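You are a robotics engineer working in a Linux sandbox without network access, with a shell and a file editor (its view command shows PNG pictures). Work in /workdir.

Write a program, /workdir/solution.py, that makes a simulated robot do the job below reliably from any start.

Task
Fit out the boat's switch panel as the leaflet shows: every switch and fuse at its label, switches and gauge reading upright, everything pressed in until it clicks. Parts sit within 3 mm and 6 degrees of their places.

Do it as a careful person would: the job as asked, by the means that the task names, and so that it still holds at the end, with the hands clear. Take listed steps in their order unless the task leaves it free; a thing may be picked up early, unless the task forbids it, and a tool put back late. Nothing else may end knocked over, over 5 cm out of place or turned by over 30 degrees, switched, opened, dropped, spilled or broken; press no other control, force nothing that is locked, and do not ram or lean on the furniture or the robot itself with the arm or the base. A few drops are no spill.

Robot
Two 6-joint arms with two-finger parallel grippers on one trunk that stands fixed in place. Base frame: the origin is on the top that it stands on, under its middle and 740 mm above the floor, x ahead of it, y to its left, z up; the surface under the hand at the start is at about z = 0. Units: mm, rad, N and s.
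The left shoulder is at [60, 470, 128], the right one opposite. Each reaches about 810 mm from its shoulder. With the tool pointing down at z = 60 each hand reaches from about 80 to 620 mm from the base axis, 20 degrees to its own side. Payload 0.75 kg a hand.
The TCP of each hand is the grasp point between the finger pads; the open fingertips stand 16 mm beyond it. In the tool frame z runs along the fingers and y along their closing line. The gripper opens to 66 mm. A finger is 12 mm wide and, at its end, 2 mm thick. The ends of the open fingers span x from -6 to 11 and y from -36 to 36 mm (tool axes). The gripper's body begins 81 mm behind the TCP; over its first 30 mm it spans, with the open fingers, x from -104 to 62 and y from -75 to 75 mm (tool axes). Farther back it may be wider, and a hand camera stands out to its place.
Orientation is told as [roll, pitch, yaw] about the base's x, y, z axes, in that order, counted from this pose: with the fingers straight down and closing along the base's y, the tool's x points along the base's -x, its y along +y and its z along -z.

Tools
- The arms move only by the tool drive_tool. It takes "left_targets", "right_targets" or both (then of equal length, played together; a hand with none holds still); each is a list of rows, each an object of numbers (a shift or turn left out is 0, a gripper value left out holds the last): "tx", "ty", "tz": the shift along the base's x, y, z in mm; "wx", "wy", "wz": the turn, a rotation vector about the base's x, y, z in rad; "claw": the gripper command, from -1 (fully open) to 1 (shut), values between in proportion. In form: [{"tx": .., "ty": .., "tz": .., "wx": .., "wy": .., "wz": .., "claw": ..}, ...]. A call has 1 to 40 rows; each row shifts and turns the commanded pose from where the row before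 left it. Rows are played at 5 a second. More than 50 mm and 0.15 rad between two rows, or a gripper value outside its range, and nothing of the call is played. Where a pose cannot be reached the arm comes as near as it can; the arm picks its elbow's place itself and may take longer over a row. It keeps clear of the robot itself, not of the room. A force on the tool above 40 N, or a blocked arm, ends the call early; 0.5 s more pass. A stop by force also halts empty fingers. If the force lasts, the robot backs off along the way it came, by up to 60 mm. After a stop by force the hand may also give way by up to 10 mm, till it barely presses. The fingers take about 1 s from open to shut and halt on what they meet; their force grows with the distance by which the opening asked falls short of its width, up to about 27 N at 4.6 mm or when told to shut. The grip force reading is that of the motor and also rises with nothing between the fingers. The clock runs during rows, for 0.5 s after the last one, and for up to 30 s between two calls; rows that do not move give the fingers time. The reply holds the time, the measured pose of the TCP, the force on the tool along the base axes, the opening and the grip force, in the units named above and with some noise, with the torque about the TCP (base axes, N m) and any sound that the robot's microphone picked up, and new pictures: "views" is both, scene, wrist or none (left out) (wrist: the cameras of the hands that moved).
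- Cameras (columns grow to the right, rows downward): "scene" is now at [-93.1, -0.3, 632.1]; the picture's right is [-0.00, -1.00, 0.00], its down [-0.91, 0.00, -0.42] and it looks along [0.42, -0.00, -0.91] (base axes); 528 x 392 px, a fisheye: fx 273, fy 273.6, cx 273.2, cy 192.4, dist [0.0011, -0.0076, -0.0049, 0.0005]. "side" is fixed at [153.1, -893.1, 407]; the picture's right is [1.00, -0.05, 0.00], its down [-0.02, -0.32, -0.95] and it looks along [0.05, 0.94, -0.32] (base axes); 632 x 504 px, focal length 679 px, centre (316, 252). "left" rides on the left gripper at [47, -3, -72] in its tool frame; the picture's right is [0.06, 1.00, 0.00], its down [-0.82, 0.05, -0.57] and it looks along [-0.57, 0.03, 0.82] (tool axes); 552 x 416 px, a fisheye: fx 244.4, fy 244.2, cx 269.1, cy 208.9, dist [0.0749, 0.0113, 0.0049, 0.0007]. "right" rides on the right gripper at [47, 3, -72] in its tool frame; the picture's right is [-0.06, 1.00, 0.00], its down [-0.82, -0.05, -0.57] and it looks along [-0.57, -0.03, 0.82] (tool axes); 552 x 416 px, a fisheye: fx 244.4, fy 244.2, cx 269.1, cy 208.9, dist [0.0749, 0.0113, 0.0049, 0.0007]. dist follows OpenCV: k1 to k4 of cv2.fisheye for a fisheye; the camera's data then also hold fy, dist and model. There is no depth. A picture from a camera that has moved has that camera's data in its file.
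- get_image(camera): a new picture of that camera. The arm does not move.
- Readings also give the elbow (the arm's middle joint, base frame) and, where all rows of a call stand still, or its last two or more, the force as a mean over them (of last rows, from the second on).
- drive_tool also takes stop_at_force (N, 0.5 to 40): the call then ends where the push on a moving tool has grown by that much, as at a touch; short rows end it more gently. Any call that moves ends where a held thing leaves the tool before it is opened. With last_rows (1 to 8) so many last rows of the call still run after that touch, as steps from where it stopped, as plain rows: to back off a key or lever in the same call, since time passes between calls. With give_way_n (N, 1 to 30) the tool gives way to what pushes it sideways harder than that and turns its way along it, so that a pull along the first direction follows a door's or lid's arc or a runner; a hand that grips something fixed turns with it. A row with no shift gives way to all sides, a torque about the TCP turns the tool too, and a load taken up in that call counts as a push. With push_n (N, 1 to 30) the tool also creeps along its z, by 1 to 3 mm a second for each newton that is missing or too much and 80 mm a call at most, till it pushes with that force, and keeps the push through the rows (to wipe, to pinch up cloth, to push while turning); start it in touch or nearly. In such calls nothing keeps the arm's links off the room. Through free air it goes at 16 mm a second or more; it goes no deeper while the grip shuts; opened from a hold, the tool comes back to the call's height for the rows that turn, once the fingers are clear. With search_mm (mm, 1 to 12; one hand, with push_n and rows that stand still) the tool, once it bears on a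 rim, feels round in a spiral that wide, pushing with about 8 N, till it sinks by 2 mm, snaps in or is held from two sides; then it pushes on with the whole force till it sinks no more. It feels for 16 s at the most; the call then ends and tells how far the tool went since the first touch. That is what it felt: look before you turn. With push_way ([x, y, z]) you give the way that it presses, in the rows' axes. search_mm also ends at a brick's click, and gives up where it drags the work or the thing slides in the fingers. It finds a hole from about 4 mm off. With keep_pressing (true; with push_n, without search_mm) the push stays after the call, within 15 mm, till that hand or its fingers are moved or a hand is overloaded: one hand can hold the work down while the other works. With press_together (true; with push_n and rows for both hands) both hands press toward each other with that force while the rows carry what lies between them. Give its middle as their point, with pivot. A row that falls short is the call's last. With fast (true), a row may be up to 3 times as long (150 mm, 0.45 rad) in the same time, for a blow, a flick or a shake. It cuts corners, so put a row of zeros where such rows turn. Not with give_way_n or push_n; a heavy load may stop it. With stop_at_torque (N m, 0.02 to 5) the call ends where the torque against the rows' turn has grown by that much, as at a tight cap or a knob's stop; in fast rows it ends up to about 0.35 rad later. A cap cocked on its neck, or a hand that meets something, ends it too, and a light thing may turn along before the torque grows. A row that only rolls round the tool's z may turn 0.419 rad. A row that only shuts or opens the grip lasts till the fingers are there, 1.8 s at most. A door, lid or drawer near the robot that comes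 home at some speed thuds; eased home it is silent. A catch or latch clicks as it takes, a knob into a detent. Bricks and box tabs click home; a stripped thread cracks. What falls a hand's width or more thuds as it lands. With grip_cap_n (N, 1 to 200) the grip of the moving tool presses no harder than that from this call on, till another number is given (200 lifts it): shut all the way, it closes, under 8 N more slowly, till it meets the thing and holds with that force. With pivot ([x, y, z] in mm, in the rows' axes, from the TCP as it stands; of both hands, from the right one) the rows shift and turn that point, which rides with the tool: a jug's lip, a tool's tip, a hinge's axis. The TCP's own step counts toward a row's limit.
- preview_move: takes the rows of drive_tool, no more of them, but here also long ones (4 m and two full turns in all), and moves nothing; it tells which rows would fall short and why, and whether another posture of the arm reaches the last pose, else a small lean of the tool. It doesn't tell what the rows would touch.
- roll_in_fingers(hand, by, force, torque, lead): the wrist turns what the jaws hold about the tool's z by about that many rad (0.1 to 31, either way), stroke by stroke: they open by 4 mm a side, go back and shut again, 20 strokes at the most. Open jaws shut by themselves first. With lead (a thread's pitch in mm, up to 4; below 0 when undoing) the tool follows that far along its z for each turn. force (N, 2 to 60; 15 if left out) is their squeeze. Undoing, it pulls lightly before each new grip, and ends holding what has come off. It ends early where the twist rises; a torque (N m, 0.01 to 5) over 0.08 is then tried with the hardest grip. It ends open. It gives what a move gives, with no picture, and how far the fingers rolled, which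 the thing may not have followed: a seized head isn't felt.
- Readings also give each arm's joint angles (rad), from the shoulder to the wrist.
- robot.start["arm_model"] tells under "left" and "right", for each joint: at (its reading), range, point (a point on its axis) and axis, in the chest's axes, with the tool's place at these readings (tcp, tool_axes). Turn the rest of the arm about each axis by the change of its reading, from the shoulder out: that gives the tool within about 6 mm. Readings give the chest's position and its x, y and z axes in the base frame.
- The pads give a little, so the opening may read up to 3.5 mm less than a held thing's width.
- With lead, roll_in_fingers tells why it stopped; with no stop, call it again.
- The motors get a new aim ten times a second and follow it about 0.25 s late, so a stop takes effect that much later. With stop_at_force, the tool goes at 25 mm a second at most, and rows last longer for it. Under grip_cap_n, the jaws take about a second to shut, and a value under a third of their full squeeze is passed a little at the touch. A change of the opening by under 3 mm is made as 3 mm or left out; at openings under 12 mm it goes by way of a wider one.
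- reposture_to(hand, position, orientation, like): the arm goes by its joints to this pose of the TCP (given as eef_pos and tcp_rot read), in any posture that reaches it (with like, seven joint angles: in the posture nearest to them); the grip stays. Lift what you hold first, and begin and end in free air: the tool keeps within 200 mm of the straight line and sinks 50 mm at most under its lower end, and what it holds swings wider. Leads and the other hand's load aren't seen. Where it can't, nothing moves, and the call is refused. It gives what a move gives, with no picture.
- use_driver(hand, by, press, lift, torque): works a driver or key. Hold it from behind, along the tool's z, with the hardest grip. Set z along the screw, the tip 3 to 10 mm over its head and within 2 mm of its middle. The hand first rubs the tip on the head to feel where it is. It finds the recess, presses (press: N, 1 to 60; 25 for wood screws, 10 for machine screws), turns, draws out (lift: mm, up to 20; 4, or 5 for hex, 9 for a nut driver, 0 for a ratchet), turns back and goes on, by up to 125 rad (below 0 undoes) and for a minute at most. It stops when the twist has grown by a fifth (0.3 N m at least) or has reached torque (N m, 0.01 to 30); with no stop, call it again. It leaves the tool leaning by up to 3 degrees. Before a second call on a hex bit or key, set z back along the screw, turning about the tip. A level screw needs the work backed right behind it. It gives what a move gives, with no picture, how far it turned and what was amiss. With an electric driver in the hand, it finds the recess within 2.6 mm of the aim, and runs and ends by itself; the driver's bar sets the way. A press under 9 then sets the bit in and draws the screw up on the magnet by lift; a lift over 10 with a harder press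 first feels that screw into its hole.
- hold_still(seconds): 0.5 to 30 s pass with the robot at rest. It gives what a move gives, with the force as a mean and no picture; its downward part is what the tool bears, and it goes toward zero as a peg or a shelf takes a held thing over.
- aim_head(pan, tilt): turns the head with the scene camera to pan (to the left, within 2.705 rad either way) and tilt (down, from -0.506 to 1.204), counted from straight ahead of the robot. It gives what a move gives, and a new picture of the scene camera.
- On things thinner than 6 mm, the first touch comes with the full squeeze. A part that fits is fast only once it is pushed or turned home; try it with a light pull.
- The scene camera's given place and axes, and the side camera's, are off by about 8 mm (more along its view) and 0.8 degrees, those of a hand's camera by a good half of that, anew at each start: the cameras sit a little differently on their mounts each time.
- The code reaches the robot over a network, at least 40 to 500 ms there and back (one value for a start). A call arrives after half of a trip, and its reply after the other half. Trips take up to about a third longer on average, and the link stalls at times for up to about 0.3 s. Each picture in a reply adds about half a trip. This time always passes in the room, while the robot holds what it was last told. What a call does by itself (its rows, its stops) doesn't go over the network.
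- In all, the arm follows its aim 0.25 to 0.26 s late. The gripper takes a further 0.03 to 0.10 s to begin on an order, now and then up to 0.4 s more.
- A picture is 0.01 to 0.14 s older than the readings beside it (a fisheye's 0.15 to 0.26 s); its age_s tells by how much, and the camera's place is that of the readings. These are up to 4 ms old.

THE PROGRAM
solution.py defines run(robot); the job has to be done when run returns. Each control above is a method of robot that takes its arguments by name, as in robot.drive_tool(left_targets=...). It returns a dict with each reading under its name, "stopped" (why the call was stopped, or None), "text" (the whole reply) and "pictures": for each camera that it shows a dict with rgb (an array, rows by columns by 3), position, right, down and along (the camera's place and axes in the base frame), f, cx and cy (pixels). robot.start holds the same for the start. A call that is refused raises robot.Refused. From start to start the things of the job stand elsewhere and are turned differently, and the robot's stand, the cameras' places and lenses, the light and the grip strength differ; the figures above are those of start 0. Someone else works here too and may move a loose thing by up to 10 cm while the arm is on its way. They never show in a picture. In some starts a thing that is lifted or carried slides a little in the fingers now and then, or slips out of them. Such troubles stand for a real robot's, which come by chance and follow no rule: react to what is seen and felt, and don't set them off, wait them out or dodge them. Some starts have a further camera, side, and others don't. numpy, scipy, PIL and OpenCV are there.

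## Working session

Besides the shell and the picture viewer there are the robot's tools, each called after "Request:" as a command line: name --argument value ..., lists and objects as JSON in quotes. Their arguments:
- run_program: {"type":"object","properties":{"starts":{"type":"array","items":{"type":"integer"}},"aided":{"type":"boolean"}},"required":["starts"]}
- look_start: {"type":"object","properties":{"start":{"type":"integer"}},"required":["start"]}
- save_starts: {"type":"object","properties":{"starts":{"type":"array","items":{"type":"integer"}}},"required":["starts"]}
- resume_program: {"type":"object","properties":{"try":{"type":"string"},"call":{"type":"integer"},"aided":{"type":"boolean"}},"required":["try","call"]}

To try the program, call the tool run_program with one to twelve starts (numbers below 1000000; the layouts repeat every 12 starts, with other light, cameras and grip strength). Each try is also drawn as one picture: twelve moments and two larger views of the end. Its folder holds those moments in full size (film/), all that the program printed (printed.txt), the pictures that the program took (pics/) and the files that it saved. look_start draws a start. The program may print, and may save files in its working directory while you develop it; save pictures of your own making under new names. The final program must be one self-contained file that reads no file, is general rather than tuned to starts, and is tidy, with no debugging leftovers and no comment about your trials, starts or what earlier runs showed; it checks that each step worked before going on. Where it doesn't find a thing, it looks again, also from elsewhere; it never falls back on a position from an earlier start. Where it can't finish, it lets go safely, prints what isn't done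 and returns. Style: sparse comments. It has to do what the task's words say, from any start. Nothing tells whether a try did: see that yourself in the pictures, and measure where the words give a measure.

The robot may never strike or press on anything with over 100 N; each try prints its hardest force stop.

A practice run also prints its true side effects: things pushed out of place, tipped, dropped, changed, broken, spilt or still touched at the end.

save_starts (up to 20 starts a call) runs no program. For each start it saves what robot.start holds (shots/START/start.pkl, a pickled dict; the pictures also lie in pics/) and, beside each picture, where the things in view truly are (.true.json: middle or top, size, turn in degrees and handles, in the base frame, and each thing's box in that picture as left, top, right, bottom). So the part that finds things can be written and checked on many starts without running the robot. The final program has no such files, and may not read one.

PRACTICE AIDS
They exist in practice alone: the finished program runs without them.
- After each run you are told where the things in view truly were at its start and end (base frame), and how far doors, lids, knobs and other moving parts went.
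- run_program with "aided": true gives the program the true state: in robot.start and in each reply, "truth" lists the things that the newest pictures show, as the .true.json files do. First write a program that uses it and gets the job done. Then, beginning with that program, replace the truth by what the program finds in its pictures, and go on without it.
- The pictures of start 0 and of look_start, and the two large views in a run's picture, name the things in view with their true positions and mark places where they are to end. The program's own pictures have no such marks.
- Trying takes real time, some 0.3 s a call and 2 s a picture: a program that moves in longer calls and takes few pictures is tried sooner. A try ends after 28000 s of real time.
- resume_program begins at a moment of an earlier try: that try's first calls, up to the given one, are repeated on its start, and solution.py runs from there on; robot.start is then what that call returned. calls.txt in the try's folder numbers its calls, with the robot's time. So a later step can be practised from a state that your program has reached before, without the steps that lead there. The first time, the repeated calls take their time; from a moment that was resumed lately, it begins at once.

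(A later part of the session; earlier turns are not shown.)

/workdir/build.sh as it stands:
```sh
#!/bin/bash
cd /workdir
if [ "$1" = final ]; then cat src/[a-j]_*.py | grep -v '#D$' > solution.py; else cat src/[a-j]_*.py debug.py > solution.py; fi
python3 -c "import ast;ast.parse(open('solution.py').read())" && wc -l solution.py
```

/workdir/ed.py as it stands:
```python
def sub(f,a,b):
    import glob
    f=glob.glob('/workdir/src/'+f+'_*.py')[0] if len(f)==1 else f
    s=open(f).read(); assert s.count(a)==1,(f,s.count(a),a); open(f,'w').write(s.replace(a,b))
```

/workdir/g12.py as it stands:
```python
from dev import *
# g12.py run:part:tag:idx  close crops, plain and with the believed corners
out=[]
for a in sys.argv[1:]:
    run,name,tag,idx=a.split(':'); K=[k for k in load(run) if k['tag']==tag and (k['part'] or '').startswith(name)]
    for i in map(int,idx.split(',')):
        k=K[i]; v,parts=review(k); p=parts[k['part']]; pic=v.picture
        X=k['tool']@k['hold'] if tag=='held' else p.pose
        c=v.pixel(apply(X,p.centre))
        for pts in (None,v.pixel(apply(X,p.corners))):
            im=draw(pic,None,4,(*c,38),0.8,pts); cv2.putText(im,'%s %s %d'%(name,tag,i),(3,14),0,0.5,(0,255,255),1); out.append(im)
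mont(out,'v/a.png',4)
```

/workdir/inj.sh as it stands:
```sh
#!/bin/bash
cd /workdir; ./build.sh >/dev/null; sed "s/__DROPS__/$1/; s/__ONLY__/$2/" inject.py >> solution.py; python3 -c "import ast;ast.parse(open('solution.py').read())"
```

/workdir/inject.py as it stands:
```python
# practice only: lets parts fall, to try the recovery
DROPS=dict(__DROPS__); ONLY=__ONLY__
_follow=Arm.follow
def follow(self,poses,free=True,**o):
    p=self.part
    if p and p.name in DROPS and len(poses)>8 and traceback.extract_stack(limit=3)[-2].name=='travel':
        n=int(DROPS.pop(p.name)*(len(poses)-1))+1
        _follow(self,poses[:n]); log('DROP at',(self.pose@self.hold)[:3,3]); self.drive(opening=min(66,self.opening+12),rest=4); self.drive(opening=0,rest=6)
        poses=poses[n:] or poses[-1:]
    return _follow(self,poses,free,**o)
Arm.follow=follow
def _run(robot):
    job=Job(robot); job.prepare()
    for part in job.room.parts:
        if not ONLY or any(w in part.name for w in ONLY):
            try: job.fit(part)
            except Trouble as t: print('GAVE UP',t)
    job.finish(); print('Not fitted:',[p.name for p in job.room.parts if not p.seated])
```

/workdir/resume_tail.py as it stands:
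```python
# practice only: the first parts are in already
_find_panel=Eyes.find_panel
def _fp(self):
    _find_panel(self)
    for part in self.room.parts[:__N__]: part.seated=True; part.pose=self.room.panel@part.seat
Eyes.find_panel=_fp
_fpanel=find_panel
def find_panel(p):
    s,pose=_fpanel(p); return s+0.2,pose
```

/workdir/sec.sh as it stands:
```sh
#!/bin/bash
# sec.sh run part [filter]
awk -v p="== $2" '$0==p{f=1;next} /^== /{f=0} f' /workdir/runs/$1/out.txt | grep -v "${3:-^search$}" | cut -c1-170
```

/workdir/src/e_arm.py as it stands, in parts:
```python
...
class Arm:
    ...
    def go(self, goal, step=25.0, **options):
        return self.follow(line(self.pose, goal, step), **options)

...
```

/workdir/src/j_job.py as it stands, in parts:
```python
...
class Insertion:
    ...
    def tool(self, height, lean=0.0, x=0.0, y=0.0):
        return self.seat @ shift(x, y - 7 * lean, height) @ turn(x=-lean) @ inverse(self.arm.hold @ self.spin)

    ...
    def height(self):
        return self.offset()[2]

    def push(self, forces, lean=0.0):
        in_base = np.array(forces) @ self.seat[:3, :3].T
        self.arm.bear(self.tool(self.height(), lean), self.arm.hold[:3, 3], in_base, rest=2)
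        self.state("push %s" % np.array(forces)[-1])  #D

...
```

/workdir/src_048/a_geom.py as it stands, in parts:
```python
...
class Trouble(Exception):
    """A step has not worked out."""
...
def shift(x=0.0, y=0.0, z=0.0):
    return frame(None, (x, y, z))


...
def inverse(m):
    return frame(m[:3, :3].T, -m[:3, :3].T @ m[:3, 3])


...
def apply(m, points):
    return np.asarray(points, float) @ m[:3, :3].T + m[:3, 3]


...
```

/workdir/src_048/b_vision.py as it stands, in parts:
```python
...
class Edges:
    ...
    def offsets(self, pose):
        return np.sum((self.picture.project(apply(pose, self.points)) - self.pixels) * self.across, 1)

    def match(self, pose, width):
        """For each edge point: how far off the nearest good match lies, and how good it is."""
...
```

```bash
cd /workdir && for s in 513 2 7; do echo "#### $s"; grep -E '^==|SPOIL|Trying|hover|hold (LOOSE|SLID)|seated|GAVE|deep|TRUE held|^plan|STOP' runs/052_start$s/out.txt | cut -c1-100; done
```

```text
#### 513
== red switch
plan right 0 0.00 53 True True [ 121.7 -122.5 28. ] 0
plan right 0 0.00 53 True True [ 121.7 -122.5 28. ] 0
TRUE held [-1.6 -5.7 -0.7] tilt 0 0 yaw 1
SPOIL 4.71 -0.59
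TRUE held [ 0.2 -3.8 0. ] tilt 0 0 yaw 1
 hover [ 5.8 -0.7 25.5 -0. -0.3 -0.4] 1
hold LOOSE q 0.63 like 0.72 merit 6.01 [-0.1 -0. -1.2 -0.1 -8.2 0. ]
TRUE held [-0.7 -3.4 -0.8] tilt 11 8 yaw 1
Trying again: the red switch sits askew in the fingers.
TRUE held [-2.6 -5.7 -3.2] tilt 2 1 yaw 1
plan right 0 0.00 53 True True [ 121.3 -122.5 28. ] 0
plan right 0 0.00 53 True True [ 121.3 -122.5 28. ] 0
TRUE held [-3.2 -5.1 -1.9] tilt 0 0 yaw 1
TRUE held [ 0.2 -3.1 -0.1] tilt 1 1 yaw 1
 hover [ 1.2 -0.3 26.2 -0.3 -0.2 0.8] -2
 deep [0. 0.5 1.7 0. 0.1 0.2] 5
seated True True
== gauge
plan left 225 0.00 49.50 True True [104.8 97.7 24. ] 0
plan left 330 0.00 49.50 True True [104.8 97.7 24. ] 0
TRUE held [-0.5 1.2 -0.3] tilt 0 1 yaw 0
SPOIL -5.57 -0.06
TRUE held [-1.2 -1.3 0.1] tilt 6 5 yaw 0
 hover [-6.7 -1.3 29.6 -5.6 0.2 0.4] 0
hold LOOSE q 0.57 like 0.52 merit 5.41 [ 1. 0.1 -4.1 0.1 14.2 0.1]
TRUE held [-1. -0.7 1. ] tilt 20 16 yaw 2
Trying again: the gauge sits askew in the fingers.
TRUE held [-2.4 1.4 0.9] tilt 4 0 yaw 1
plan left 90 0.00 49.50 True True [104.4 97.7 24. ] 0
plan left 90 0.00 49.50 True True [104.4 97.7 24. ] 0
TRUE held [-0. -3.1 -1.2] tilt 0 0 yaw 0
TRUE held [ 2. 0.1 -0.5] tilt 6 6 yaw 0
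 hover [-0.1 0.3 28.5 -5.4 0.1 0.3] 0
 deep [ 0.3 0.5 0.8 -0.1 -0. -0.2] 8
seated True True
== outlet
plan left 255 0.00 49.90 True True [162.1 97.2 18. ] 0
plan left 240 0.00 49.90 True True [162.1 97.2 18. ] 0
TRUE held [ 0.2 0.6 -0.4] tilt 0 1 yaw -55
SPOIL -5.63 0.09
TRUE held [ 1.1 -1.7 -0.9] tilt 6 6 yaw -50
 hover [-6.6 -0. 35.7 -5.6 0.1 -0.1] -4
 deep [-3.5 0.8 7.3 0.2 0.8 0. ] 13
seated False False
Trying again: the outlet is not in its seat.
plan left 180 -0.50 49.90 False True [380. 300. 0.] 0
Trying again: the outlet is not where it was.
plan left 15 -1.50 42.30 False False [359.8 260.8 14.1] 83
Trying again: the outlet is not where it was.
plan left 180 -0.50 49.90 False True [380. 300. 0.] 0
Trying again: the outlet is not where it was.
plan right 0 0.90 49.90 False True [360. 180. 0.] 0
Trying again: the outlet is not where it was.
plan left 255 0.00 49.90 True True [162.3 97.2 18. ] 0
plan right 345 -0.30 49.90 True True [162.3 97.2 18. ] 0
Trying again: the outlet is not where it was.
Trying again: the outlet is not where it was.
plan left 0 0.70 49.90 False True [380. 300. 0.] 0
Trying again: the outlet is not where it was.
plan right 0 0.90 49.90 False True [360. 180. 0.] 0
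Trying again: the outlet is not where it was.
plan left 0 -0.80 42.30 False False [369.8 276.5 14.1] 83
Trying again: the outlet is not where it was.
Trying again: the outlet is not where it was.
plan left 0 0.70 49.90 False True [360. 280. 0.] 0
Trying again: the outlet is not where it was.
== dust cap
plan left 255 0.00 27.30 True True [162.3 97.2 48.8] 0
plan left 270 0.00 27.30 True True [162.3 97.2 48.8] 0
TRUE held [ 0.6 0.8 -1.6] tilt 0 0 yaw 70
SPOIL 5.06 0.65
STOP stopped in row 4 (left hand): the force on the tool passed its limit at 43 N (the readings are 
TRUE held [-0.9 1.4 -4.6] tilt 8 7 yaw 62
STOP stopped in row 4 (left hand): the force on the tool passed its limit at 46 N (the readings are 
Trying again: the left arm was stopped.
TRUE held [ 3.9 3.1 -7.1] tilt 64 1 yaw 61
Trying again: the dust cap is not where it was.
plan left 180 -0.20 27.30 False True [440. 300. 0.] 0
Trying again: the dust cap is not where it was.
plan left 180 -0.10 27.30 False True [440. 300. 0.] 0
Trying again: the dust cap is not where it was.
plan left 0 0.20 27.30 False True [440. 300. 0.] 0
plan left 180 -0.70 27.30 False True [440. 300. 0.] 0
Trying again: there is no grip for the dust cap.
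plan left 345 0.90 27.30 False True [440. 300. 0.] 0
plan left 0 0.30 27.30 False True [440. 300. 0.] 0
hold LOOSE q 0.62 like 0.15 merit 3.39 [ 3.6 0.1 0.7 0.3 -12.6 -0.2]
TRUE held [ 3.6 2.8 -3.8] tilt 82 44 yaw -43
TRUE held [ 1.1 0.3 -8.2] tilt 59 13 yaw -19
Trying again: the dust cap is not where it was.
Trying again: there is no grip for the dust cap.
Trying again: there is no grip for the dust cap.
#### 2
== red switch
plan left 0 0.00 53 True True [275.8 125.6 28. ] 0
plan left 180 0.00 53 True True [275.8 125.6 28. ] 0
TRUE held [ 2.4 -2.9 -0.5] tilt 0 0 yaw 0
SPOIL 4.46 0.37
TRUE held [ 3.8 1.1 -0.3] tilt 0 0 yaw -1
 hover [ 5. 0.7 25.6 0. -0.2 0.3] 0
TRUE held [ 5.1 1.2 -0.3] tilt 5 1 yaw -1
 hover [ 0.6 0.6 26. 0.3 -0. 0.5] 0
TRUE held [ 5.2 1. -0.2] tilt 6 0 yaw -1
 hover [ 1.1 0. 24.8 0. -0.3 -0.4] 0
TRUE held [ 5.5 1.5 -0.7] tilt 5 0 yaw 0
 hover [-0. 0.6 26.1 0.2 -0.2 -0.2] 5
TRUE held [ 5.7 1.6 -0.4] tilt 5 0 yaw -1
 hover [ 1.3 1. 26.3 1.1 -0. 0.2] -2
TRUE held [ 5.3 0.7 -1.1] tilt 6 0 yaw -1
 hover [ 0.6 -0.2 24.8 1.1 -0.1 0.5] -2
TRUE held [ 5.4 1.4 -0.4] tilt 6 1 yaw 0
 hover [ 0.4 0. 24.9 0.3 -0.1 -0.2] -2
TRUE held [ 5.3 0.9 -0.8] tilt 5 0 yaw -1
 hover [ 2.2 0.2 26.6 0.4 -0. 0.2] -1
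TRUE held [ 5.5 0.9 -0.5] tilt 5 0 yaw 0
 hover [-0.8 0.5 25.5 0.2 -0.2 -0.1] 0
Trying again: the red switch does not enter.
hold LOOSE q 0.82 like 0.77 merit 6.55 [-0.4 0.2 -0.5 -0.1 7.2 -0.3]
TRUE held [ 4.8 -1.2 -0.2] tilt 6 7 yaw -1
plan left 180 0.00 53 True True [275.7 125.8 28. ] 0
plan left 180 0.00 53 True True [275.7 125.8 28. ] 0
TRUE held [ 5.2 -0.9 -0.4] tilt 0 1 yaw 0
TRUE held [ 4.7 0.8 -1. ] tilt 1 0 yaw -1
 hover [ 0.9 1.2 28.2 0.3 -0.3 2.3] 0
 deep [-0.5 0.6 3.2 -0.1 0. -0. ] 4
seated True True
== gauge
plan right 135 0.00 49.50 True True [297. -94. 24.] 0
plan right 180 0.00 49.50 True True [297. -94. 24.] 0
TRUE held [4.7 5.8 0.1] tilt 0 0 yaw -1
SPOIL -6.93 0.86
TRUE held [ 4.7 3.5 -0.6] tilt 5 6 yaw -1
 hover [-6.4 -0.3 30.4 -5.4 -0.5 -0.2] 2
TRUE held [ 7.6 3.6 -1.7] tilt 10 6 yaw -2
 hover [ 0.8 -1.2 29.4 -5.8 -0.3 -0.2] 0
TRUE held [ 9.1 3.3 -1.6] tilt 10 6 yaw -1
 hover [ 1.4 -0.8 29.3 -5.6 -0.1 -0.4] -1
hold LOOSE q 0.78 like 0.93 merit 6.72 [-0.5 -0.2 -1.7 -1.7 13.7 -0.1]
TRUE held [ 4.8 3.7 -1. ] tilt 13 13 yaw -1
Trying again: the gauge sits askew in the fingers.
TRUE held [ 2.2 2.5 -0. ] tilt 0 0 yaw -2
plan right 165 0.00 49.50 True True [297.4 -93.9 24. ] 0
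plan right 300 0.00 49.50 True True [297.4 -93.9 24. ] 0
plan right 30 0.00 49.50 True True [297.4 -93.9 24. ] 0
TRUE held [ 1.1 -2.8 0.7] tilt 0 0 yaw -1
TRUE held [-1.3 -5.3 -0.3] tilt 6 6 yaw -1
 hover [-0.5 0.4 30.8 -5.5 0.5 -0. ] -2
 deep [ 0.2 -0.5 2.2 -0.1 0.3 0.1] 4
seated True True
== outlet
plan right 90 0.00 49.90 True True [239.4 -94.8 18. ] 0
plan right 90 0.00 49.90 True True [239.4 -94.8 18. ] 0
TRUE held [ 2.8 4.6 -0.7] tilt 0 1 yaw 58
SPOIL -4.32 -0.21
TRUE held [ 0.9 -4.6 -0.3] tilt 6 6 yaw 59
 hover [-4.5 0.1 34.7 -5.7 -0. -0.4] -2
hold LOOSE q 0.45 like 0.08 merit 3.70 [-1.6 -0.1 -6.5 -0.2 8.1 -0.1]
TRUE held [ 2.5 -5.8 -0.1] tilt 18 10 yaw 61
Trying again: the outlet sits askew in the fingers.
TRUE held [ 2.8 -4.6 0.3] tilt 8 1 yaw 62
plan right 105 0.00 49.90 True True [239.4 -94.8 18. ] 0
plan right 90 0.00 49.90 True True [239.4 -94.8 18. ] 0
TRUE held [ 2.5 3. -0.2] tilt 0 0 yaw -70
TRUE held [ 1.2 -4.6 -0. ] tilt 6 7 yaw -70
 hover [-0.2 0.7 36.8 -5.5 0.5 -0.1] 0
 deep [ 0.5 -0.3 1.6 -0.1 0.1 0. ] 5
seated True True
== dust cap
plan right 30 0.00 27.30 True True [239.4 -94.8 48.8] 0
plan right 30 0.00 27.30 True True [239.4 -94.8 48.8] 0
TRUE held [ 8.9 -1.1 -2.3] tilt 0 1 yaw -60
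SPOIL -6.38 -0.98
TRUE held [ 1.6 3.4 -0.7] tilt 6 6 yaw -60
 hover [-5.2 -2.2 13.5 -5.9 -0.1 1. ] 1
 deep [ 0.5 -0.1 2.1 -0.3 -0. 0.1] 1
seated True True
#### 7
== red switch
plan left 180 0.00 53 True True [228.2 71.6 28. ] 0
plan left 0 0.00 53 True True [228.2 71.6 28. ] 0
TRUE held [-3.3 -4.7 0.1] tilt 0 0 yaw 1
SPOIL -6.36 -0.26
TRUE held [ 0.5 -3. -0.2] tilt 0 0 yaw 1
 hover [-5.9 0.2 25.1 -0.4 -0.3 0.4] -1
TRUE held [ 2.7 -3.5 -1.4] tilt 7 0 yaw 1
 hover [ 0.7 0.7 26.8 -0.3 -0.4 0.5] -2
TRUE held [ 1.9 -2.6 -1.3] tilt 7 0 yaw 1
 hover [ 1.6 0.4 28.2 -0.4 -0.4 0.7] -1
TRUE held [ 2.4 -3.3 -0.4] tilt 7 0 yaw 1
 hover [ 0.5 -0.1 28.6 0. -0.2 0.1] -3
hold LOOSE q 0.65 like 0.83 merit 6.19 [-0.8 -0. -0.4 0.4 8. -0.2]
TRUE held [ 0.8 -3. -0.9] tilt 7 8 yaw 1
Trying again: the red switch sits askew in the fingers.
TRUE held [ 2.8 -5.3 -1.4] tilt 1 1 yaw 1
plan left 0 0.00 53 True True [228.1 71.6 28. ] 0
plan left 0 0.00 53 True True [228.1 71.6 28. ] 0
TRUE held [ 2.7 -5.5 -0.7] tilt 0 0 yaw 1
TRUE held [ 0.9 -3.4 -0.4] tilt 1 1 yaw 1
 hover [ 0.9 0.4 28.9 -0.2 -0.1 0.1] -2
 deep [0.7 0.3 1. 0.2 0. 0. ] 8
seated True True
== gauge
plan right 300 0.00 49.50 True True [ 243.4 -148.7 24. ] 0
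plan right 225 0.00 49.50 True True [ 243.4 -148.7 24. ] 0
TRUE held [ 6.4 -1.1 0.4] tilt 0 0 yaw 1
SPOIL -4.53 -0.69
TRUE held [-0.2 -0.8 -0.3] tilt 5 6 yaw 1
 hover [-4.1 -2.3 30.8 -5.6 -1. -3.2] -2
TRUE held [ 3.6 -0.7 -1.2] tilt 11 6 yaw 0
 hover [ 0.5 -2.3 32.3 -6.1 -0.3 -0.1] 0
TRUE held [ 3.4 -1. -1.3] tilt 10 5 yaw 1
 hover [ 1.1 -2. 30.1 -6.1 0.5 -0. ] 0
hold LOOSE q 0.74 like 0.90 merit 6.57 [-0.4 0.1 -1.1 -0.5 12.5 -0. ]
TRUE held [ 1.1 -0.6 -0.3] tilt 12 12 yaw 0
Trying again: the gauge sits askew in the fingers.
TRUE held [ 5. 2.7 -1.3] tilt 0 0 yaw 1
plan right 240 0.00 49.50 True True [ 243.4 -148.7 23.9] 0
plan right 180 0.00 49.50 True True [ 243.4 -148.7 23.9] 0
TRUE held [ 4.6 -1.5 0.3] tilt 0 0 yaw 0
TRUE held [-0.5 -1.6 0.2] tilt 6 6 yaw 0
 hover [ 1.5 -1.1 30.6 -5.3 -0.6 -0.2] -2
 deep [-0.1 0.6 3.5 -0.3 -0.4 0.1] 4
seated True True
== outlet
plan right 330 0.00 49.90 True True [ 185.3 -147.7 18. ] 0
plan right 330 0.00 49.90 True True [ 185.3 -147.7 18. ] 0
TRUE held [-5.5 3.5 -1.2] tilt 0 1 yaw -84
SPOIL -4.53 0.35
TRUE held [-1.5 1.2 -0.4] tilt 6 6 yaw -83
 hover [-5.1 0.3 34.9 -5.4 0.3 -0. ] 0
hold LOOSE q 0.45 like 0.22 merit 4.19 [-0.5 0.2 -5.5 -2.4 13.3 -0.1]
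TRUE held [-0.8 1.5 -1.1] tilt 16 14 yaw -81
Trying again: the outlet sits askew in the fingers.
TRUE held [-4.6 -1.9 1.2] tilt 4 1 yaw -79
plan right 120 0.00 49.90 True True [ 184.2 -147.6 18. ] 0
plan right 315 0.00 49.90 True True [ 184.2 -147.6 18. ] 0
TRUE held [-5. -2. -0.] tilt 0 0 yaw 84
TRUE held [-1.1 0.9 -0.5] tilt 5 5 yaw 85
 hover [-0.8 0.7 36.3 -5.1 0.2 -1. ] -2
 deep [-0. 0.7 2.8 -0.1 -0. -0.3] 6
seated True True
== dust cap
plan right 60 0.00 27.30 True True [ 184.1 -147.5 48.8] 0
plan right 60 0.00 27.30 True True [ 184.1 -147.5 48.8] 0
TRUE held [-6. -6. -1.9] tilt 0 1 yaw 82
SPOIL -5.45 0.56
TRUE held [-1.8 0.5 -0.8] tilt 6 6 yaw 82
 hover [-5.7 1.5 15.7 -5.9 0.3 0.2] -3
hold LOOSE q 0.84 like 0.63 merit 5.46 [ 0.1 0. -1.6 -0.2 7.4 -0.1]
TRUE held [-2. 0.5 -0.9] tilt 9 10 yaw 82
Trying again: the dust cap sits askew in the fingers.
TRUE held [-4.3 -2.6 0.1] tilt 1 0 yaw 81
plan right 315 0.00 27.30 True True [ 184. -147.6 48.8] 0
plan right 300 0.00 27.30 True True [ 184. -147.6 48.8] 0
TRUE held [-4.9 -0.4 -1. ] tilt 0 0 yaw -10
TRUE held [-2.6 0.8 -0.8] tilt 6 6 yaw -10
 hover [-0.2 0.4 11.6 -5.4 0.2 0.7] -1
 deep [ 0. -0.7 0.7 -0.1 0.2 -0.3] -1
seated True True
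```

```bash
cd /workdir && ./sec.sh 052_start513 outlet | sed -n '9,60p'; python3 g12.py 052_start513:outlet:sits:0 052_start513:outlet:held:1
```

```text
TRUE held [ 0.2 0.6 -0.4] tilt 0 1 yaw -55
SPOIL -5.63 0.09
panel q 0.81 sup 392 [-0.1 -0.2 0. -0. 0. 0. ]
hold firm q 0.55 like 0.70 merit 5.39 [-0.2 -0. 0.2 0.1 -0.7 0. ]
TRUE held [ 1.1 -1.7 -0.9] tilt 6 6 yaw -50
 hover [-6.6 -0. 35.7 -5.6 0.1 -0.1] -4
 dip [-6.6 -1.3 29.7 -6.2 -0.5 -0. ] 10
 push [ 0. 2. -4.] [ 3.5 2.2 24.5 -5.1 -1.4 0.8] 9
 deep [-3.5 0.8 7.3 0.2 0.8 0. ] 13
 push [ 0 0 -6] [-1. -0.3 6.2 -0.1 0.2 0.1] 10
 push [ 0 0 -10] [-0.5 -0.5 5.9 -0.1 0.1 0.1] 16
 push [ 0 0 -14] [ 0.6 -0.8 5.5 -0.2 -0.1 0.1] 20
 push [ 0 0 -18] [ 8. -0.8 -2.2 -0.6 -1.7 0.1] 19
panel q 0.80 sup 391 [-0.1 0. 0.1 -0.1 0.1 0. ]
sits q 0.19 rate -0.00 marks 0.00 [ 0.2 -1.3 0.1 2.3 0.3 0. ]
seated False False
Trying again: the outlet is not in its seat.
overview 0.75
stand 0.55
search outlet 0.20
search outlet 0.40
search outlet 0.53
plan left 180 -0.50 49.90 False True [380. 300. 0.] 0
pre 0.00 False
TRUE pre [-121.5 -371.6 43.5] tilt 45 83 yaw -58
Trying again: the outlet is not where it was.
overview 0.75
stand 0.55
search outlet 0.19
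search outlet 0.21
search outlet 0.07
search outlet 0.67
plan left 15 -1.50 42.30 False False [359.8 260.8 14.1] 83
pre 0.26 [ 39.9 613.5 322.6 -92.2 0.1 11.2]
TRUE pre [ 24.1 -93.4 43.5] tilt 45 83 yaw -39
Trying again: the outlet is not where it was.
overview 0.76
stand 0.55
search outlet 0.00
search outlet 0.40
search outlet 0.00
search outlet 0.47
plan left 180 -0.50 49.90 False True [380. 300. 0.] 0
pre 0.29 [ -115.7 -300.8 -1025.5 63.2 -64.4 -71.7]
TRUE pre [-138.9 -229.4 43.5] tilt 45 83 yaw -58
Trying again: the outlet is not where it was.
overview 0.76
stand 0.55
search outlet 0.12
search outlet 0.20
search outlet 0.38
search outlet 0.39Traceback (most recent call last):
  File "/workdir/g12.py", line 9, in <module>
    c=v.pixel(apply(X,p.centre))
              ~~~~~^^^^^^^^^^^^
  File "/workdir/src/a_geom.py", line 70, in apply
    return np.asarray(points, float) @ m[:3, :3].T + m[:3, 3]
                                       ~^^^^^^^^
TypeError: 'NoneType' object is not subscriptable
```

View /workdir/runs/052_start513/film.png

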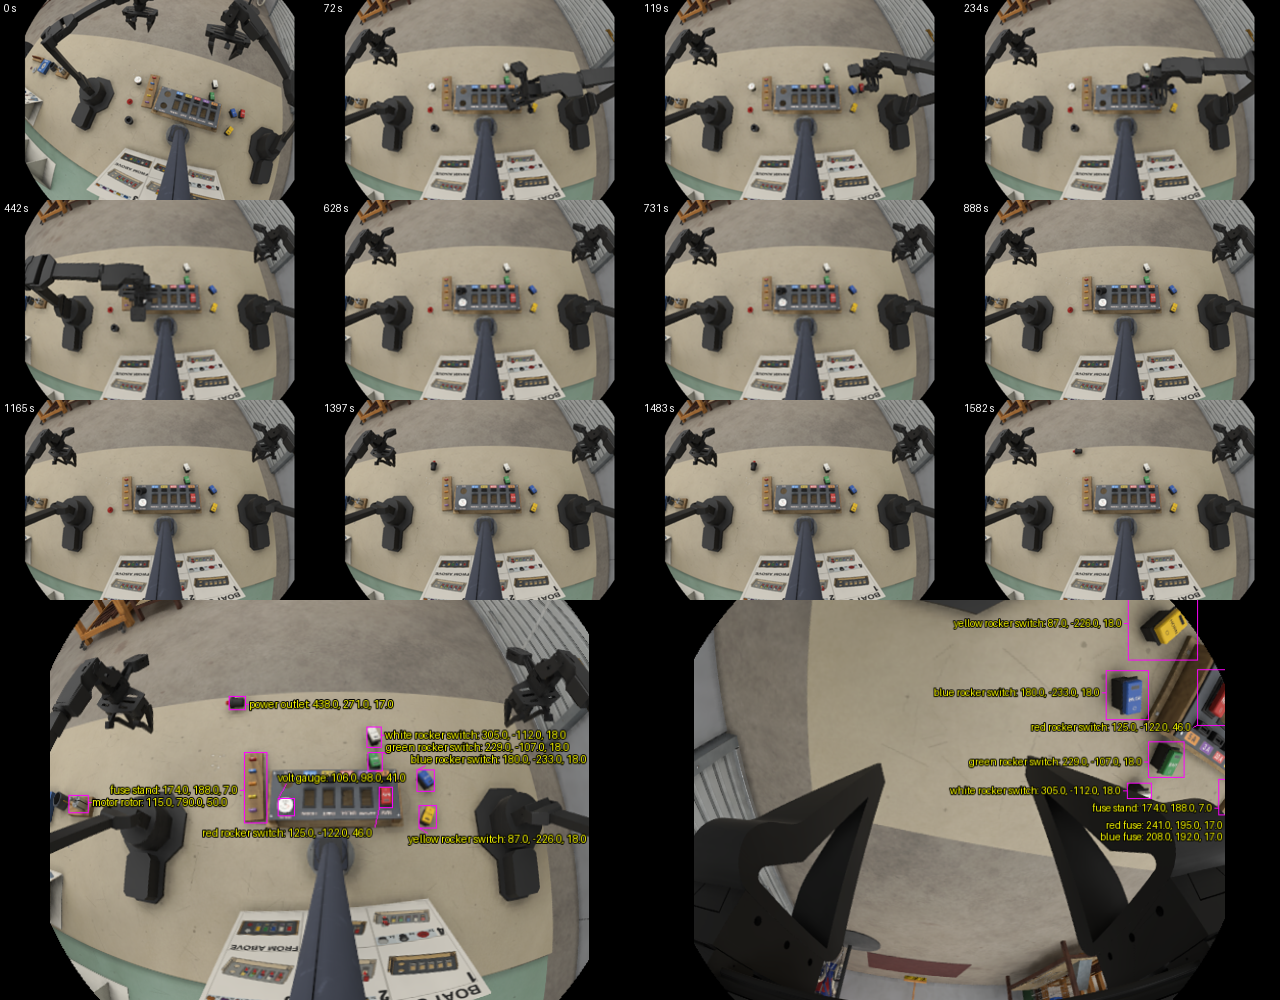

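```bash
cd /workdir && python3 - <<'E'
import glob,re,collections,numpy as np
S=collections.defaultdict(list)
for f in sorted(glob.glob('runs/0[2-5]*/out.txt')):
    if int(f[5:8])<28: continue
    for l in open(f):
        if l.startswith('=='): part=l.split()[-1]
        m=re.match(r'\s*(deep|push \[ *0 +0 +-\d+\]) \[([^\]]*)\]',l)
        if m and part!='fuse':
            v=np.array(m[2].split(),float); k=re.sub(' +',' ',m[1])
            if k=='deep': on=True
            if on: S[part,k].append((v[2],np.hypot(*v[:2]),f[5:-8]))
        if 'hover' in l: on=False
for k in sorted(S):
    s=sorted(S[k]); print(k,len(s),'median %.1f'%s[len(s)//2][0],[(float(a),c) for a,b,c in s[-4:]],'lat',[round(float(x),1) for x in sorted(b for a,b,c in s)[-3:]])
E
```

```text
('cap', 'deep') 49 median 2.0 [(3.1, '045_start3'), (3.1, '045_start6'), (3.6, '040_start213'), (4.1, '045_start1')] lat [1.6, 2.3, 3.2]
('cap', 'push [ 0 0 -10]') 41 median 0.2 [(1.1, '031_start111'), (1.6, '028_start26'), (1.6, '030_start14'), (1.7, '031_start106')] lat [1.0, 1.0, 1.1]
('cap', 'push [ 0 0 -14]') 22 median 0.0 [(0.9, '031_start108'), (1.0, '030_start26'), (1.4, '028_start26'), (1.7, '031_start106')] lat [0.7, 0.7, 1.7]
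('cap', 'push [ 0 0 -18]') 4 median 0.8 [(-1.0, '031_start105'), (0.1, '030_start26'), (0.8, '031_start108'), (1.6, '031_start106')] lat [0.4, 0.7, 0.8]
('cap', 'push [ 0 0 -22]') 2 median 0.9 [(-0.4, '031_start108'), (0.9, '031_start106')] lat [0.3, 0.4]
('cap', 'push [ 0 0 -6]') 49 median 1.0 [(1.6, '032_start112'), (1.8, '031_start106'), (1.8, '030_start14'), (2.1, '028_start26')] lat [3.5, 4.6, 4.8]
('gauge', 'deep') 47 median 1.8 [(3.0, '040_start213'), (3.5, '052_start7'), (3.9, '031_start100'), (4.0, '030_start26')] lat [0.9, 1.0, 1.2]
('gauge', 'push [ 0 0 -10]') 46 median 0.8 [(1.2, '044_start419'), (1.3, '032_start116'), (1.5, '032_start112'), (1.6, '030_start16')] lat [1.1, 1.2, 1.3]
('gauge', 'push [ 0 0 -14]') 40 median 0.1 [(1.1, '031_start105'), (1.1, '031_start101'), (1.1, '044_start419'), (1.4, '032_start112')] lat [1.5, 1.6, 1.6]
('gauge', 'push [ 0 0 -18]') 17 median -0.2 [(0.3, '031_start105'), (0.3, '032_start112'), (0.5, '040_start332'), (0.6, '044_start419')] lat [1.0, 1.1, 1.5]
('gauge', 'push [ 0 0 -22]') 1 median -0.8 [(-0.8, '040_start332')] lat [0.4]
('gauge', 'push [ 0 0 -6]') 47 median 1.1 [(1.8, '030_start16'), (1.9, '031_start105'), (1.9, '031_start100'), (2.1, '052_start7')] lat [1.0, 1.0, 1.1]
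('outlet', 'deep') 44 median 1.7 [(3.1, '032_start117'), (3.1, '029_start14'), (7.3, '052_start513'), (10.0, '033_start0')] lat [1.2, 3.6, 5.4]
('outlet', 'push [ 0 0 -10]') 44 median 0.4 [(1.2, '029_start22'), (1.3, '040_start318'), (5.9, '052_start513'), (8.7, '033_start0')] lat [1.3, 1.3, 1.5]
('outlet', 'push [ 0 0 -14]') 36 median 0.2 [(1.1, '029_start22'), (1.2, '040_start318'), (5.5, '052_start513'), (7.0, '033_start0')] lat [1.5, 1.7, 2.0]
('outlet', 'push [ 0 0 -18]') 25 median -0.7 [(0.5, '031_start107'), (0.5, '032_start116'), (0.7, '032_start100'), (6.8, '033_start0')] lat [1.4, 2.2, 8.0]
('outlet', 'push [ 0 0 -22]') 7 median -1.3 [(-1.3, '031_start107'), (-0.5, '032_start100'), (-0.3, '032_start116'), (6.3, '033_start0')] lat [0.9, 1.1, 2.7]
('outlet', 'push [ 0 0 -6]') 44 median 0.7 [(1.4, '032_start100'), (1.4, '029_start22'), (6.2, '052_start513'), (8.9, '033_start0')] lat [1.2, 1.3, 1.4]
('switch', 'deep') 193 median 2.0 [(5.3, '030_start16'), (6.0, '031_start100'), (6.1, '028_start16'), (7.6, '031_start103')] lat [1.1, 1.2, 1.5]
('switch', 'push [ 0 0 -10]') 193 median 1.0 [(2.7, '030_start16'), (2.9, '031_start103'), (3.2, '030_start16'), (3.6, '031_start100')] lat [1.4, 1.6, 1.6]
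('switch', 'push [ 0 0 -14]') 178 median 0.7 [(1.9, '028_start16'), (2.2, '029_start19'), (2.6, '031_start103'), (3.0, '030_start16')] lat [1.4, 1.5, 1.8]
('switch', 'push [ 0 0 -18]') 116 median 0.1 [(1.5, '032_start112'), (1.8, '028_start16'), (2.4, '031_start103'), (2.9, '030_start16')] lat [1.7, 1.9, 2.4]
('switch', 'push [ 0 0 -22]') 40 median -0.1 [(1.0, '031_start105'), (1.0, '031_start100'), (1.2, '028_start25'), (1.3, '032_start112')] lat [1.8, 1.8, 3.0]
('switch', 'push [ 0 0 -6]') 193 median 1.2 [(3.9, '028_start16'), (4.7, '030_start16'), (5.0, '031_start100'), (6.1, '031_start103')] lat [1.4, 1.5, 1.6]
```

```bash
cd /workdir && export OMP_NUM_THREADS=1 && cat > patches/p53.py <<'E'
from ed import sub
sub('j','''    def run(self):
        arm, part = self.arm, self.part
''','''    def back_out(self, why):
        self.arm.go(self.tool(self.part.depth + 17), 6, free=False)
        raise Trouble(f"the {self.part.name} {why}")

    def run(self):
        arm, part = self.arm, self.part
''')
sub('j','enumerate(offsets):','enumerate(offsets if isinstance(part, Fuse) else offsets[:3]):')
sub('j','''            arm.go(self.tool(part.depth + 17), 6, free=False)
            raise Trouble(f"the {part.name} does not enter")
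''','''            self.back_out("does not enter")
''')
sub('j','''            if not arm.clicked and not arm.reply["stopped"] and self.height() > -2:
                self.push(''','''            if arm.clicked or arm.reply["stopped"] or self.height() < -2:
                break
            if force > 10 and self.height() > 4.8:
                self.back_out("jams")
            self.push(''')
sub('g','''    spots = np.array([shift(x, y, 20) for x in range(60, 441, 20) for y in range(-300, 301, 20)])
''','''    spots = np.array([shift(x, y, 20) for x in range(60, 441, 20) for y in range(-300, 301, 20)])
    spots = spots[apply(inverse(room.panel), spots[:, :3, 3])[:, 1] > -240]  # short of the table's front edge
''')
E
PYTHONPATH=. python3 patches/p53.py; sed -n '/def back_out/,/^class Job/p' src/j_job.py; (timeout 560 python3 pc.py 3 150 > o1.txt 2>&1 &) ; FUSE=1 timeout 560 python3 pc.py 4 100 > o2.txt 2>&1; sleep 100; cat o1.txt o2.txt
```

```text
    def back_out(self, why):
        self.arm.go(self.tool(self.part.depth + 17), 6, free=False)
        raise Trouble(f"the {self.part.name} {why}")

    def run(self):
        arm, part = self.arm, self.part
        self.job.travel(arm, self.tool(part.depth + 17, part.lean))
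        offsets = (0, 0), (0, 0), (0.7, 0), (-0.7, 0), (0, 0.7), (0, -0.7), (0, 0), (1.4, 0), (-1.4, 0)
        for misses, (x, y) in enumerate(offsets if isinstance(part, Fuse) else offsets[:3]):
            self.aim(x, y, misses > 0)
            arm.clicked = False
            if self.enter():
                break
        else:
            self.back_out("does not enter")
        pushes = [(0, 0, 6), (0, 0, 10), (0, 0, 14)]
        if part.plan.grip.by_corner:
            pushes = []
        elif isinstance(part, Fuse):
            pushes += [(6, 0, 14), (-6, 0, 14), (0, 0, 18), (0, 3, 18), (0, -3, 18), (8, 0, 18), (-8, 0, 18)]
        else:
            pushes += [(0, 0, 18), (0, 0, 22)]
            height, shares = max(self.height(), 2), np.linspace(0.1, 1, 8)
            way = [self.tool(height + s * (2 - height), part.lean * max(0, 1 - 2 * s)) for s in shares]
            arm.follow(way, free=False)
            self.state("deep")  #D
        for x, y, force in pushes:
            if arm.clicked or arm.reply["stopped"] or self.height() < -2:
                break
            if force > 10 and self.height() > 4.8:
                self.back_out("jams")
            self.push([(x * s, y * s, -force) for s in (np.linspace(0, 1, 5) if x or y else [1])])
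        self.job.eyes.fit_seated(arm, self.job.let_go(arm), part)


class Job:
8 0 green switch none 1 [301. -84.  18.] tilt 180 gap -0 -> 180
11 1 blue switch none 1 [258. 145.  12.] tilt 85 gap 2 -> 85
58 4 white switch none 1 [119.  31.  12.] tilt 85 gap 4 -> 85
63 10 red switch none 1 [135.  72.  18.] tilt 180 gap 3 -> 180
64 7 dust cap none 1 [ 299. -399.   12.] tilt 124 gap 43 -> 124
66 10 blue switch none 1 [342.  86.  18.] tilt 180 gap 2 -> 180
98 3 red switch none 1 [87. 52. 21.] tilt 79 gap 1 -> 79
112 6 gauge none 1 [40. 79. 17.] tilt 81 gap 11 -> 81
0 0 yellow fuse none 1 [ 291. -128.   10.] tilt 90 gap 2 -> 90
2 3 yellow fuse none 1 [90. 59. 10.] tilt 180 gap 8 -> 180
8 7 purple fuse none 1 [199.  41.  58.] tilt 90 gap -0 -> 90
20 1 purple fuse none 1 [170. -94.  58.] tilt 90 gap -0 -> 90
22 7 red fuse none 1 [122. -64.  10.] tilt 180 gap 17 -> 180
23 2 purple fuse none 1 [359. 129.   3.] tilt 90 gap 18 -> 90
29 3 blue fuse none 1 [ 91. -62.  10.] tilt 180 gap 6 -> 180
30 0 red fuse none 1 [301.  41.   3.] tilt 90 gap 8 -> 90
45 2 purple fuse none 1 [343. -99.  10.] tilt 90 gap 5 -> 90
48 9 yellow fuse none 1 [149.  21.  58.] tilt 90 gap 0 -> 90
52 6 yellow fuse none 1 [217.   5.   3.] tilt 90 gap 3 -> 90
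56 8 yellow fuse none 1 [76. 37. 10.] tilt 90 gap 13 -> 90
58 2 yellow fuse none 1 [352. -27.   3.] tilt 90 gap 9 -> 90
67 6 blue fuse none 1 [180.  28.  58.] tilt 180 gap -0 -> 180
68 11 purple fuse none 1 [ 332. -221.    3.] tilt 90 gap 17 -> 90
73 3 orange fuse none 1 [121. 106.  51.] tilt 90 gap -0 -> 90
77 5 orange fuse none 1 [ 78. 146.   3.] tilt 90 gap 7 -> 90
84 2 orange fuse none 1 [276. 145.  58.] tilt 180 gap -0 -> 180
88 11 red fuse none 1 [244. -38.  58.] tilt 180 gap -0 -> 180
89 5 purple fuse loop 6 [145. -96.  51.] tilt 90 gap -0 -> 90
99 2 purple fuse none 1 [302. -72.  51.] tilt 90 gap -0 -> 90
[(('fuse', 'loop'), 1), (('fuse', 'none'), 20), (('fuse', 'ok1'), 39), (('fuse', 'ok2'), 37), (('fuse', 'ok3'), 3)] fail 21 of 100 49 s
```

```bash
cd /workdir && grep -n -E ' (39[5-9]|40[0-9])\.[0-9] s' runs/049_start513/calls.txt; ./build.sh && sed 's/__N__/4/' resume_tail.py >> solution.py
```

```text
223:223 397.4 s drive_tool
224:224 398.6 s drive_tool
225:225 398.9 s preview_move
226:226 404.3 s drive_tool
227:227 405.3 s reposture_to
228:228 406.6 s aim_head
229:229 409.1 s preview_move
230:230 409.4 s preview_move
231:231 409.7 s preview_move
2005 solution.py
```

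Request:
resume_program --try "049_start513" --call 227 --aided true

```text
start 513: the program ran to its end; ended at 1417 s after 553 calls; force stops 0; side effects: none; picture: runs/053_start513/film.png
truly, at the start (base frame, mm): red rocker switch middle [190.0, -283.0, 18.0], turned 91.0 degrees; white rocker switch middle [305.0, -112.0, 18.0], turned 109.0 degrees; blue rocker switch middle [180.0, -233.0, 18.0], turned 122.0 degrees; green rocker switch middle [229.0, -107.0, 18.0], turned 103.0 degrees; yellow rocker switch middle [87.0, -226.0, 18.0], turned 63.0 degrees; orange fuse middle [174.0, 188.0, 17.0], turned 96.0 degrees; purple fuse middle [106.0, 181.0, 17.0], turned 96.0 degrees; red fuse middle [241.0, 195.0, 17.0], turned 96.0 degrees; yellow fuse middle [140.0, 185.0, 17.0], turned 96.0 degrees; blue fuse middle [208.0, 192.0, 17.0], turned 96.0 degrees; volt gauge middle [200.0, 267.0, 17.0], turned 64.0 degrees; power outlet middle [-5.0, 226.0, 20.0], turned 124.0 degrees; rubber dust cap middle [85.0, 267.0, 12.0], turned 70.0 degrees; fuse stand middle [174.0, 188.0, 7.0], turned -174.0 degrees
truly, at the end (base frame, mm): red rocker switch middle [125.0, -122.0, 46.0], turned 90.0 degrees; white rocker switch middle [125.0, -80.0, 46.0], turned 90.0 degrees; blue rocker switch middle [125.0, -38.0, 46.0], turned 90.0 degrees; green rocker switch middle [125.0, 4.0, 46.0], turned 90.0 degrees; yellow rocker switch middle [125.0, 46.0, 46.0], turned 90.0 degrees; orange fuse middle [167.0, -122.0, 59.0], turned 90.0 degrees; purple fuse middle [167.0, -80.0, 59.0], turned 90.0 degrees; red fuse middle [167.0, -38.0, 59.0], turned 90.0 degrees; yellow fuse middle [167.0, 4.0, 59.0], turned 90.0 degrees; blue fuse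 middle [167.0, 46.0, 59.0], turned 90.0 degrees; volt gauge middle [106.0, 98.0, 41.0], turned 90.0 degrees; power outlet middle [164.0, 98.0, 38.0], turned -70.0 degrees; rubber dust cap middle [164.0, 98.0, 61.0], turned 98.0 degrees; fuse stand middle [174.0, 186.0, 7.0], turned -173.0 degrees; motor rotor middle [115.0, 790.0, 50.0], turned 100.0 degrees
```

```bash
cd /workdir && grep -E '^==|Trying|hover|hold (LOOSE|SLID)|seated|GAVE|^plan|STOP|itted' runs/053_start513/out.txt | cut -c1-100
```

```text
== yellow switch
plan right 0 -0.90 49.60 False False [351. 164.8 10. ] 85
plan right 180 -1.00 53 False True [300.2 97.6 10. ] 85
plan right 180 -0.90 49.60 False False [351. 164.8 10. ] 85
plan left 0 -0.60 53 False True [360. 260. 0.] 0
plan left 0 -0.60 53 False True [360. 260. 0.] 0
plan left 180 0.00 53 True True [123.1 45.1 28. ] 0
plan left 180 0.00 53 True True [123.1 45.1 28. ] 0
hold SLID 3.2 q 0.68 like 0.79 merit 6.18 [-0.1 0.2 -0.2 -0.1 0.1 0.1]
 hover [-0.6 -0.4 25.9 -0.1 0.2 0.3] -1
seated True True
== orange fuse
plan left 180 0.40 19.20 True True [ 163.4 -123.3 49. ] 0
plan left 180 0.40 19.20 True True [ 163.4 -123.3 49. ] 0
 hover [-1.3 -0.1 13.3 -0. 0.5 0.2] -2
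seated True True
== purple fuse
plan left 180 0.30 19.20 True True [163.7 -81.3 49. ] 0
plan left 180 0.30 19.20 True True [163.7 -81.3 49. ] 0
 hover [-0.4 -0.2 9.8 -0.2 0.2 -0.4] 1
seated True True
== red fuse
plan left 180 0.10 19.20 True True [164.1 -39.3 49. ] 0
plan left 180 0.10 19.20 True True [164.1 -39.3 49. ] 0
 hover [-0.4 0.1 7.1 -0.9 0.3 0.2] 1
seated True True
== yellow fuse
plan left 180 0.00 19.20 True True [164.5 2.5 49. ] 0
plan left 180 0.00 19.20 True True [164.5 2.5 49. ] 0
 hover [-0.8 -0.6 9.4 -0. 0.2 -0.1] 0
seated True True
== blue fuse
plan left 180 0.00 19.20 True True [165. 44.6 49. ] 0
plan left 180 0.00 19.20 True True [165. 44.6 49. ] 0
 hover [-0.8 -0.2 10.9 0.5 0.4 -1.1] -3
seated True True
== gauge
plan left 330 0.00 49.50 True True [104.5 97.3 24. ] 0
plan left 345 0.00 49.50 True True [104.5 97.3 24. ] 0
 hover [-1.5 -1.1 31.4 -6. 0.4 1.8] -1
seated True True
== outlet
plan left 240 0.00 49.90 True True [162.6 96.7 18. ] 0
plan left 240 0.00 49.90 True True [162.6 96.7 18. ] 0
 hover [-0.6 -1.5 35.8 -6. 0.2 -0.3] -1
seated False False
seated True True
== dust cap
plan left 60 0.00 27.30 True True [162.6 96.8 48.8] 0
plan left 255 0.00 27.30 True True [162.6 96.8 48.8] 0
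 hover [ 0.8 -1. 14.4 -5.9 -0.2 -1.8] -2
seated True True
The panel is fitted out.
```

```bash
cd /workdir && ./inj.sh "{'red switch':0.25,'white switch':0.15,'gauge':0.2,'outlet':0.15,'dust cap':0.2}" "['red switch','white switch','gauge','outlet','cap']"
```

```text
(no output)
```

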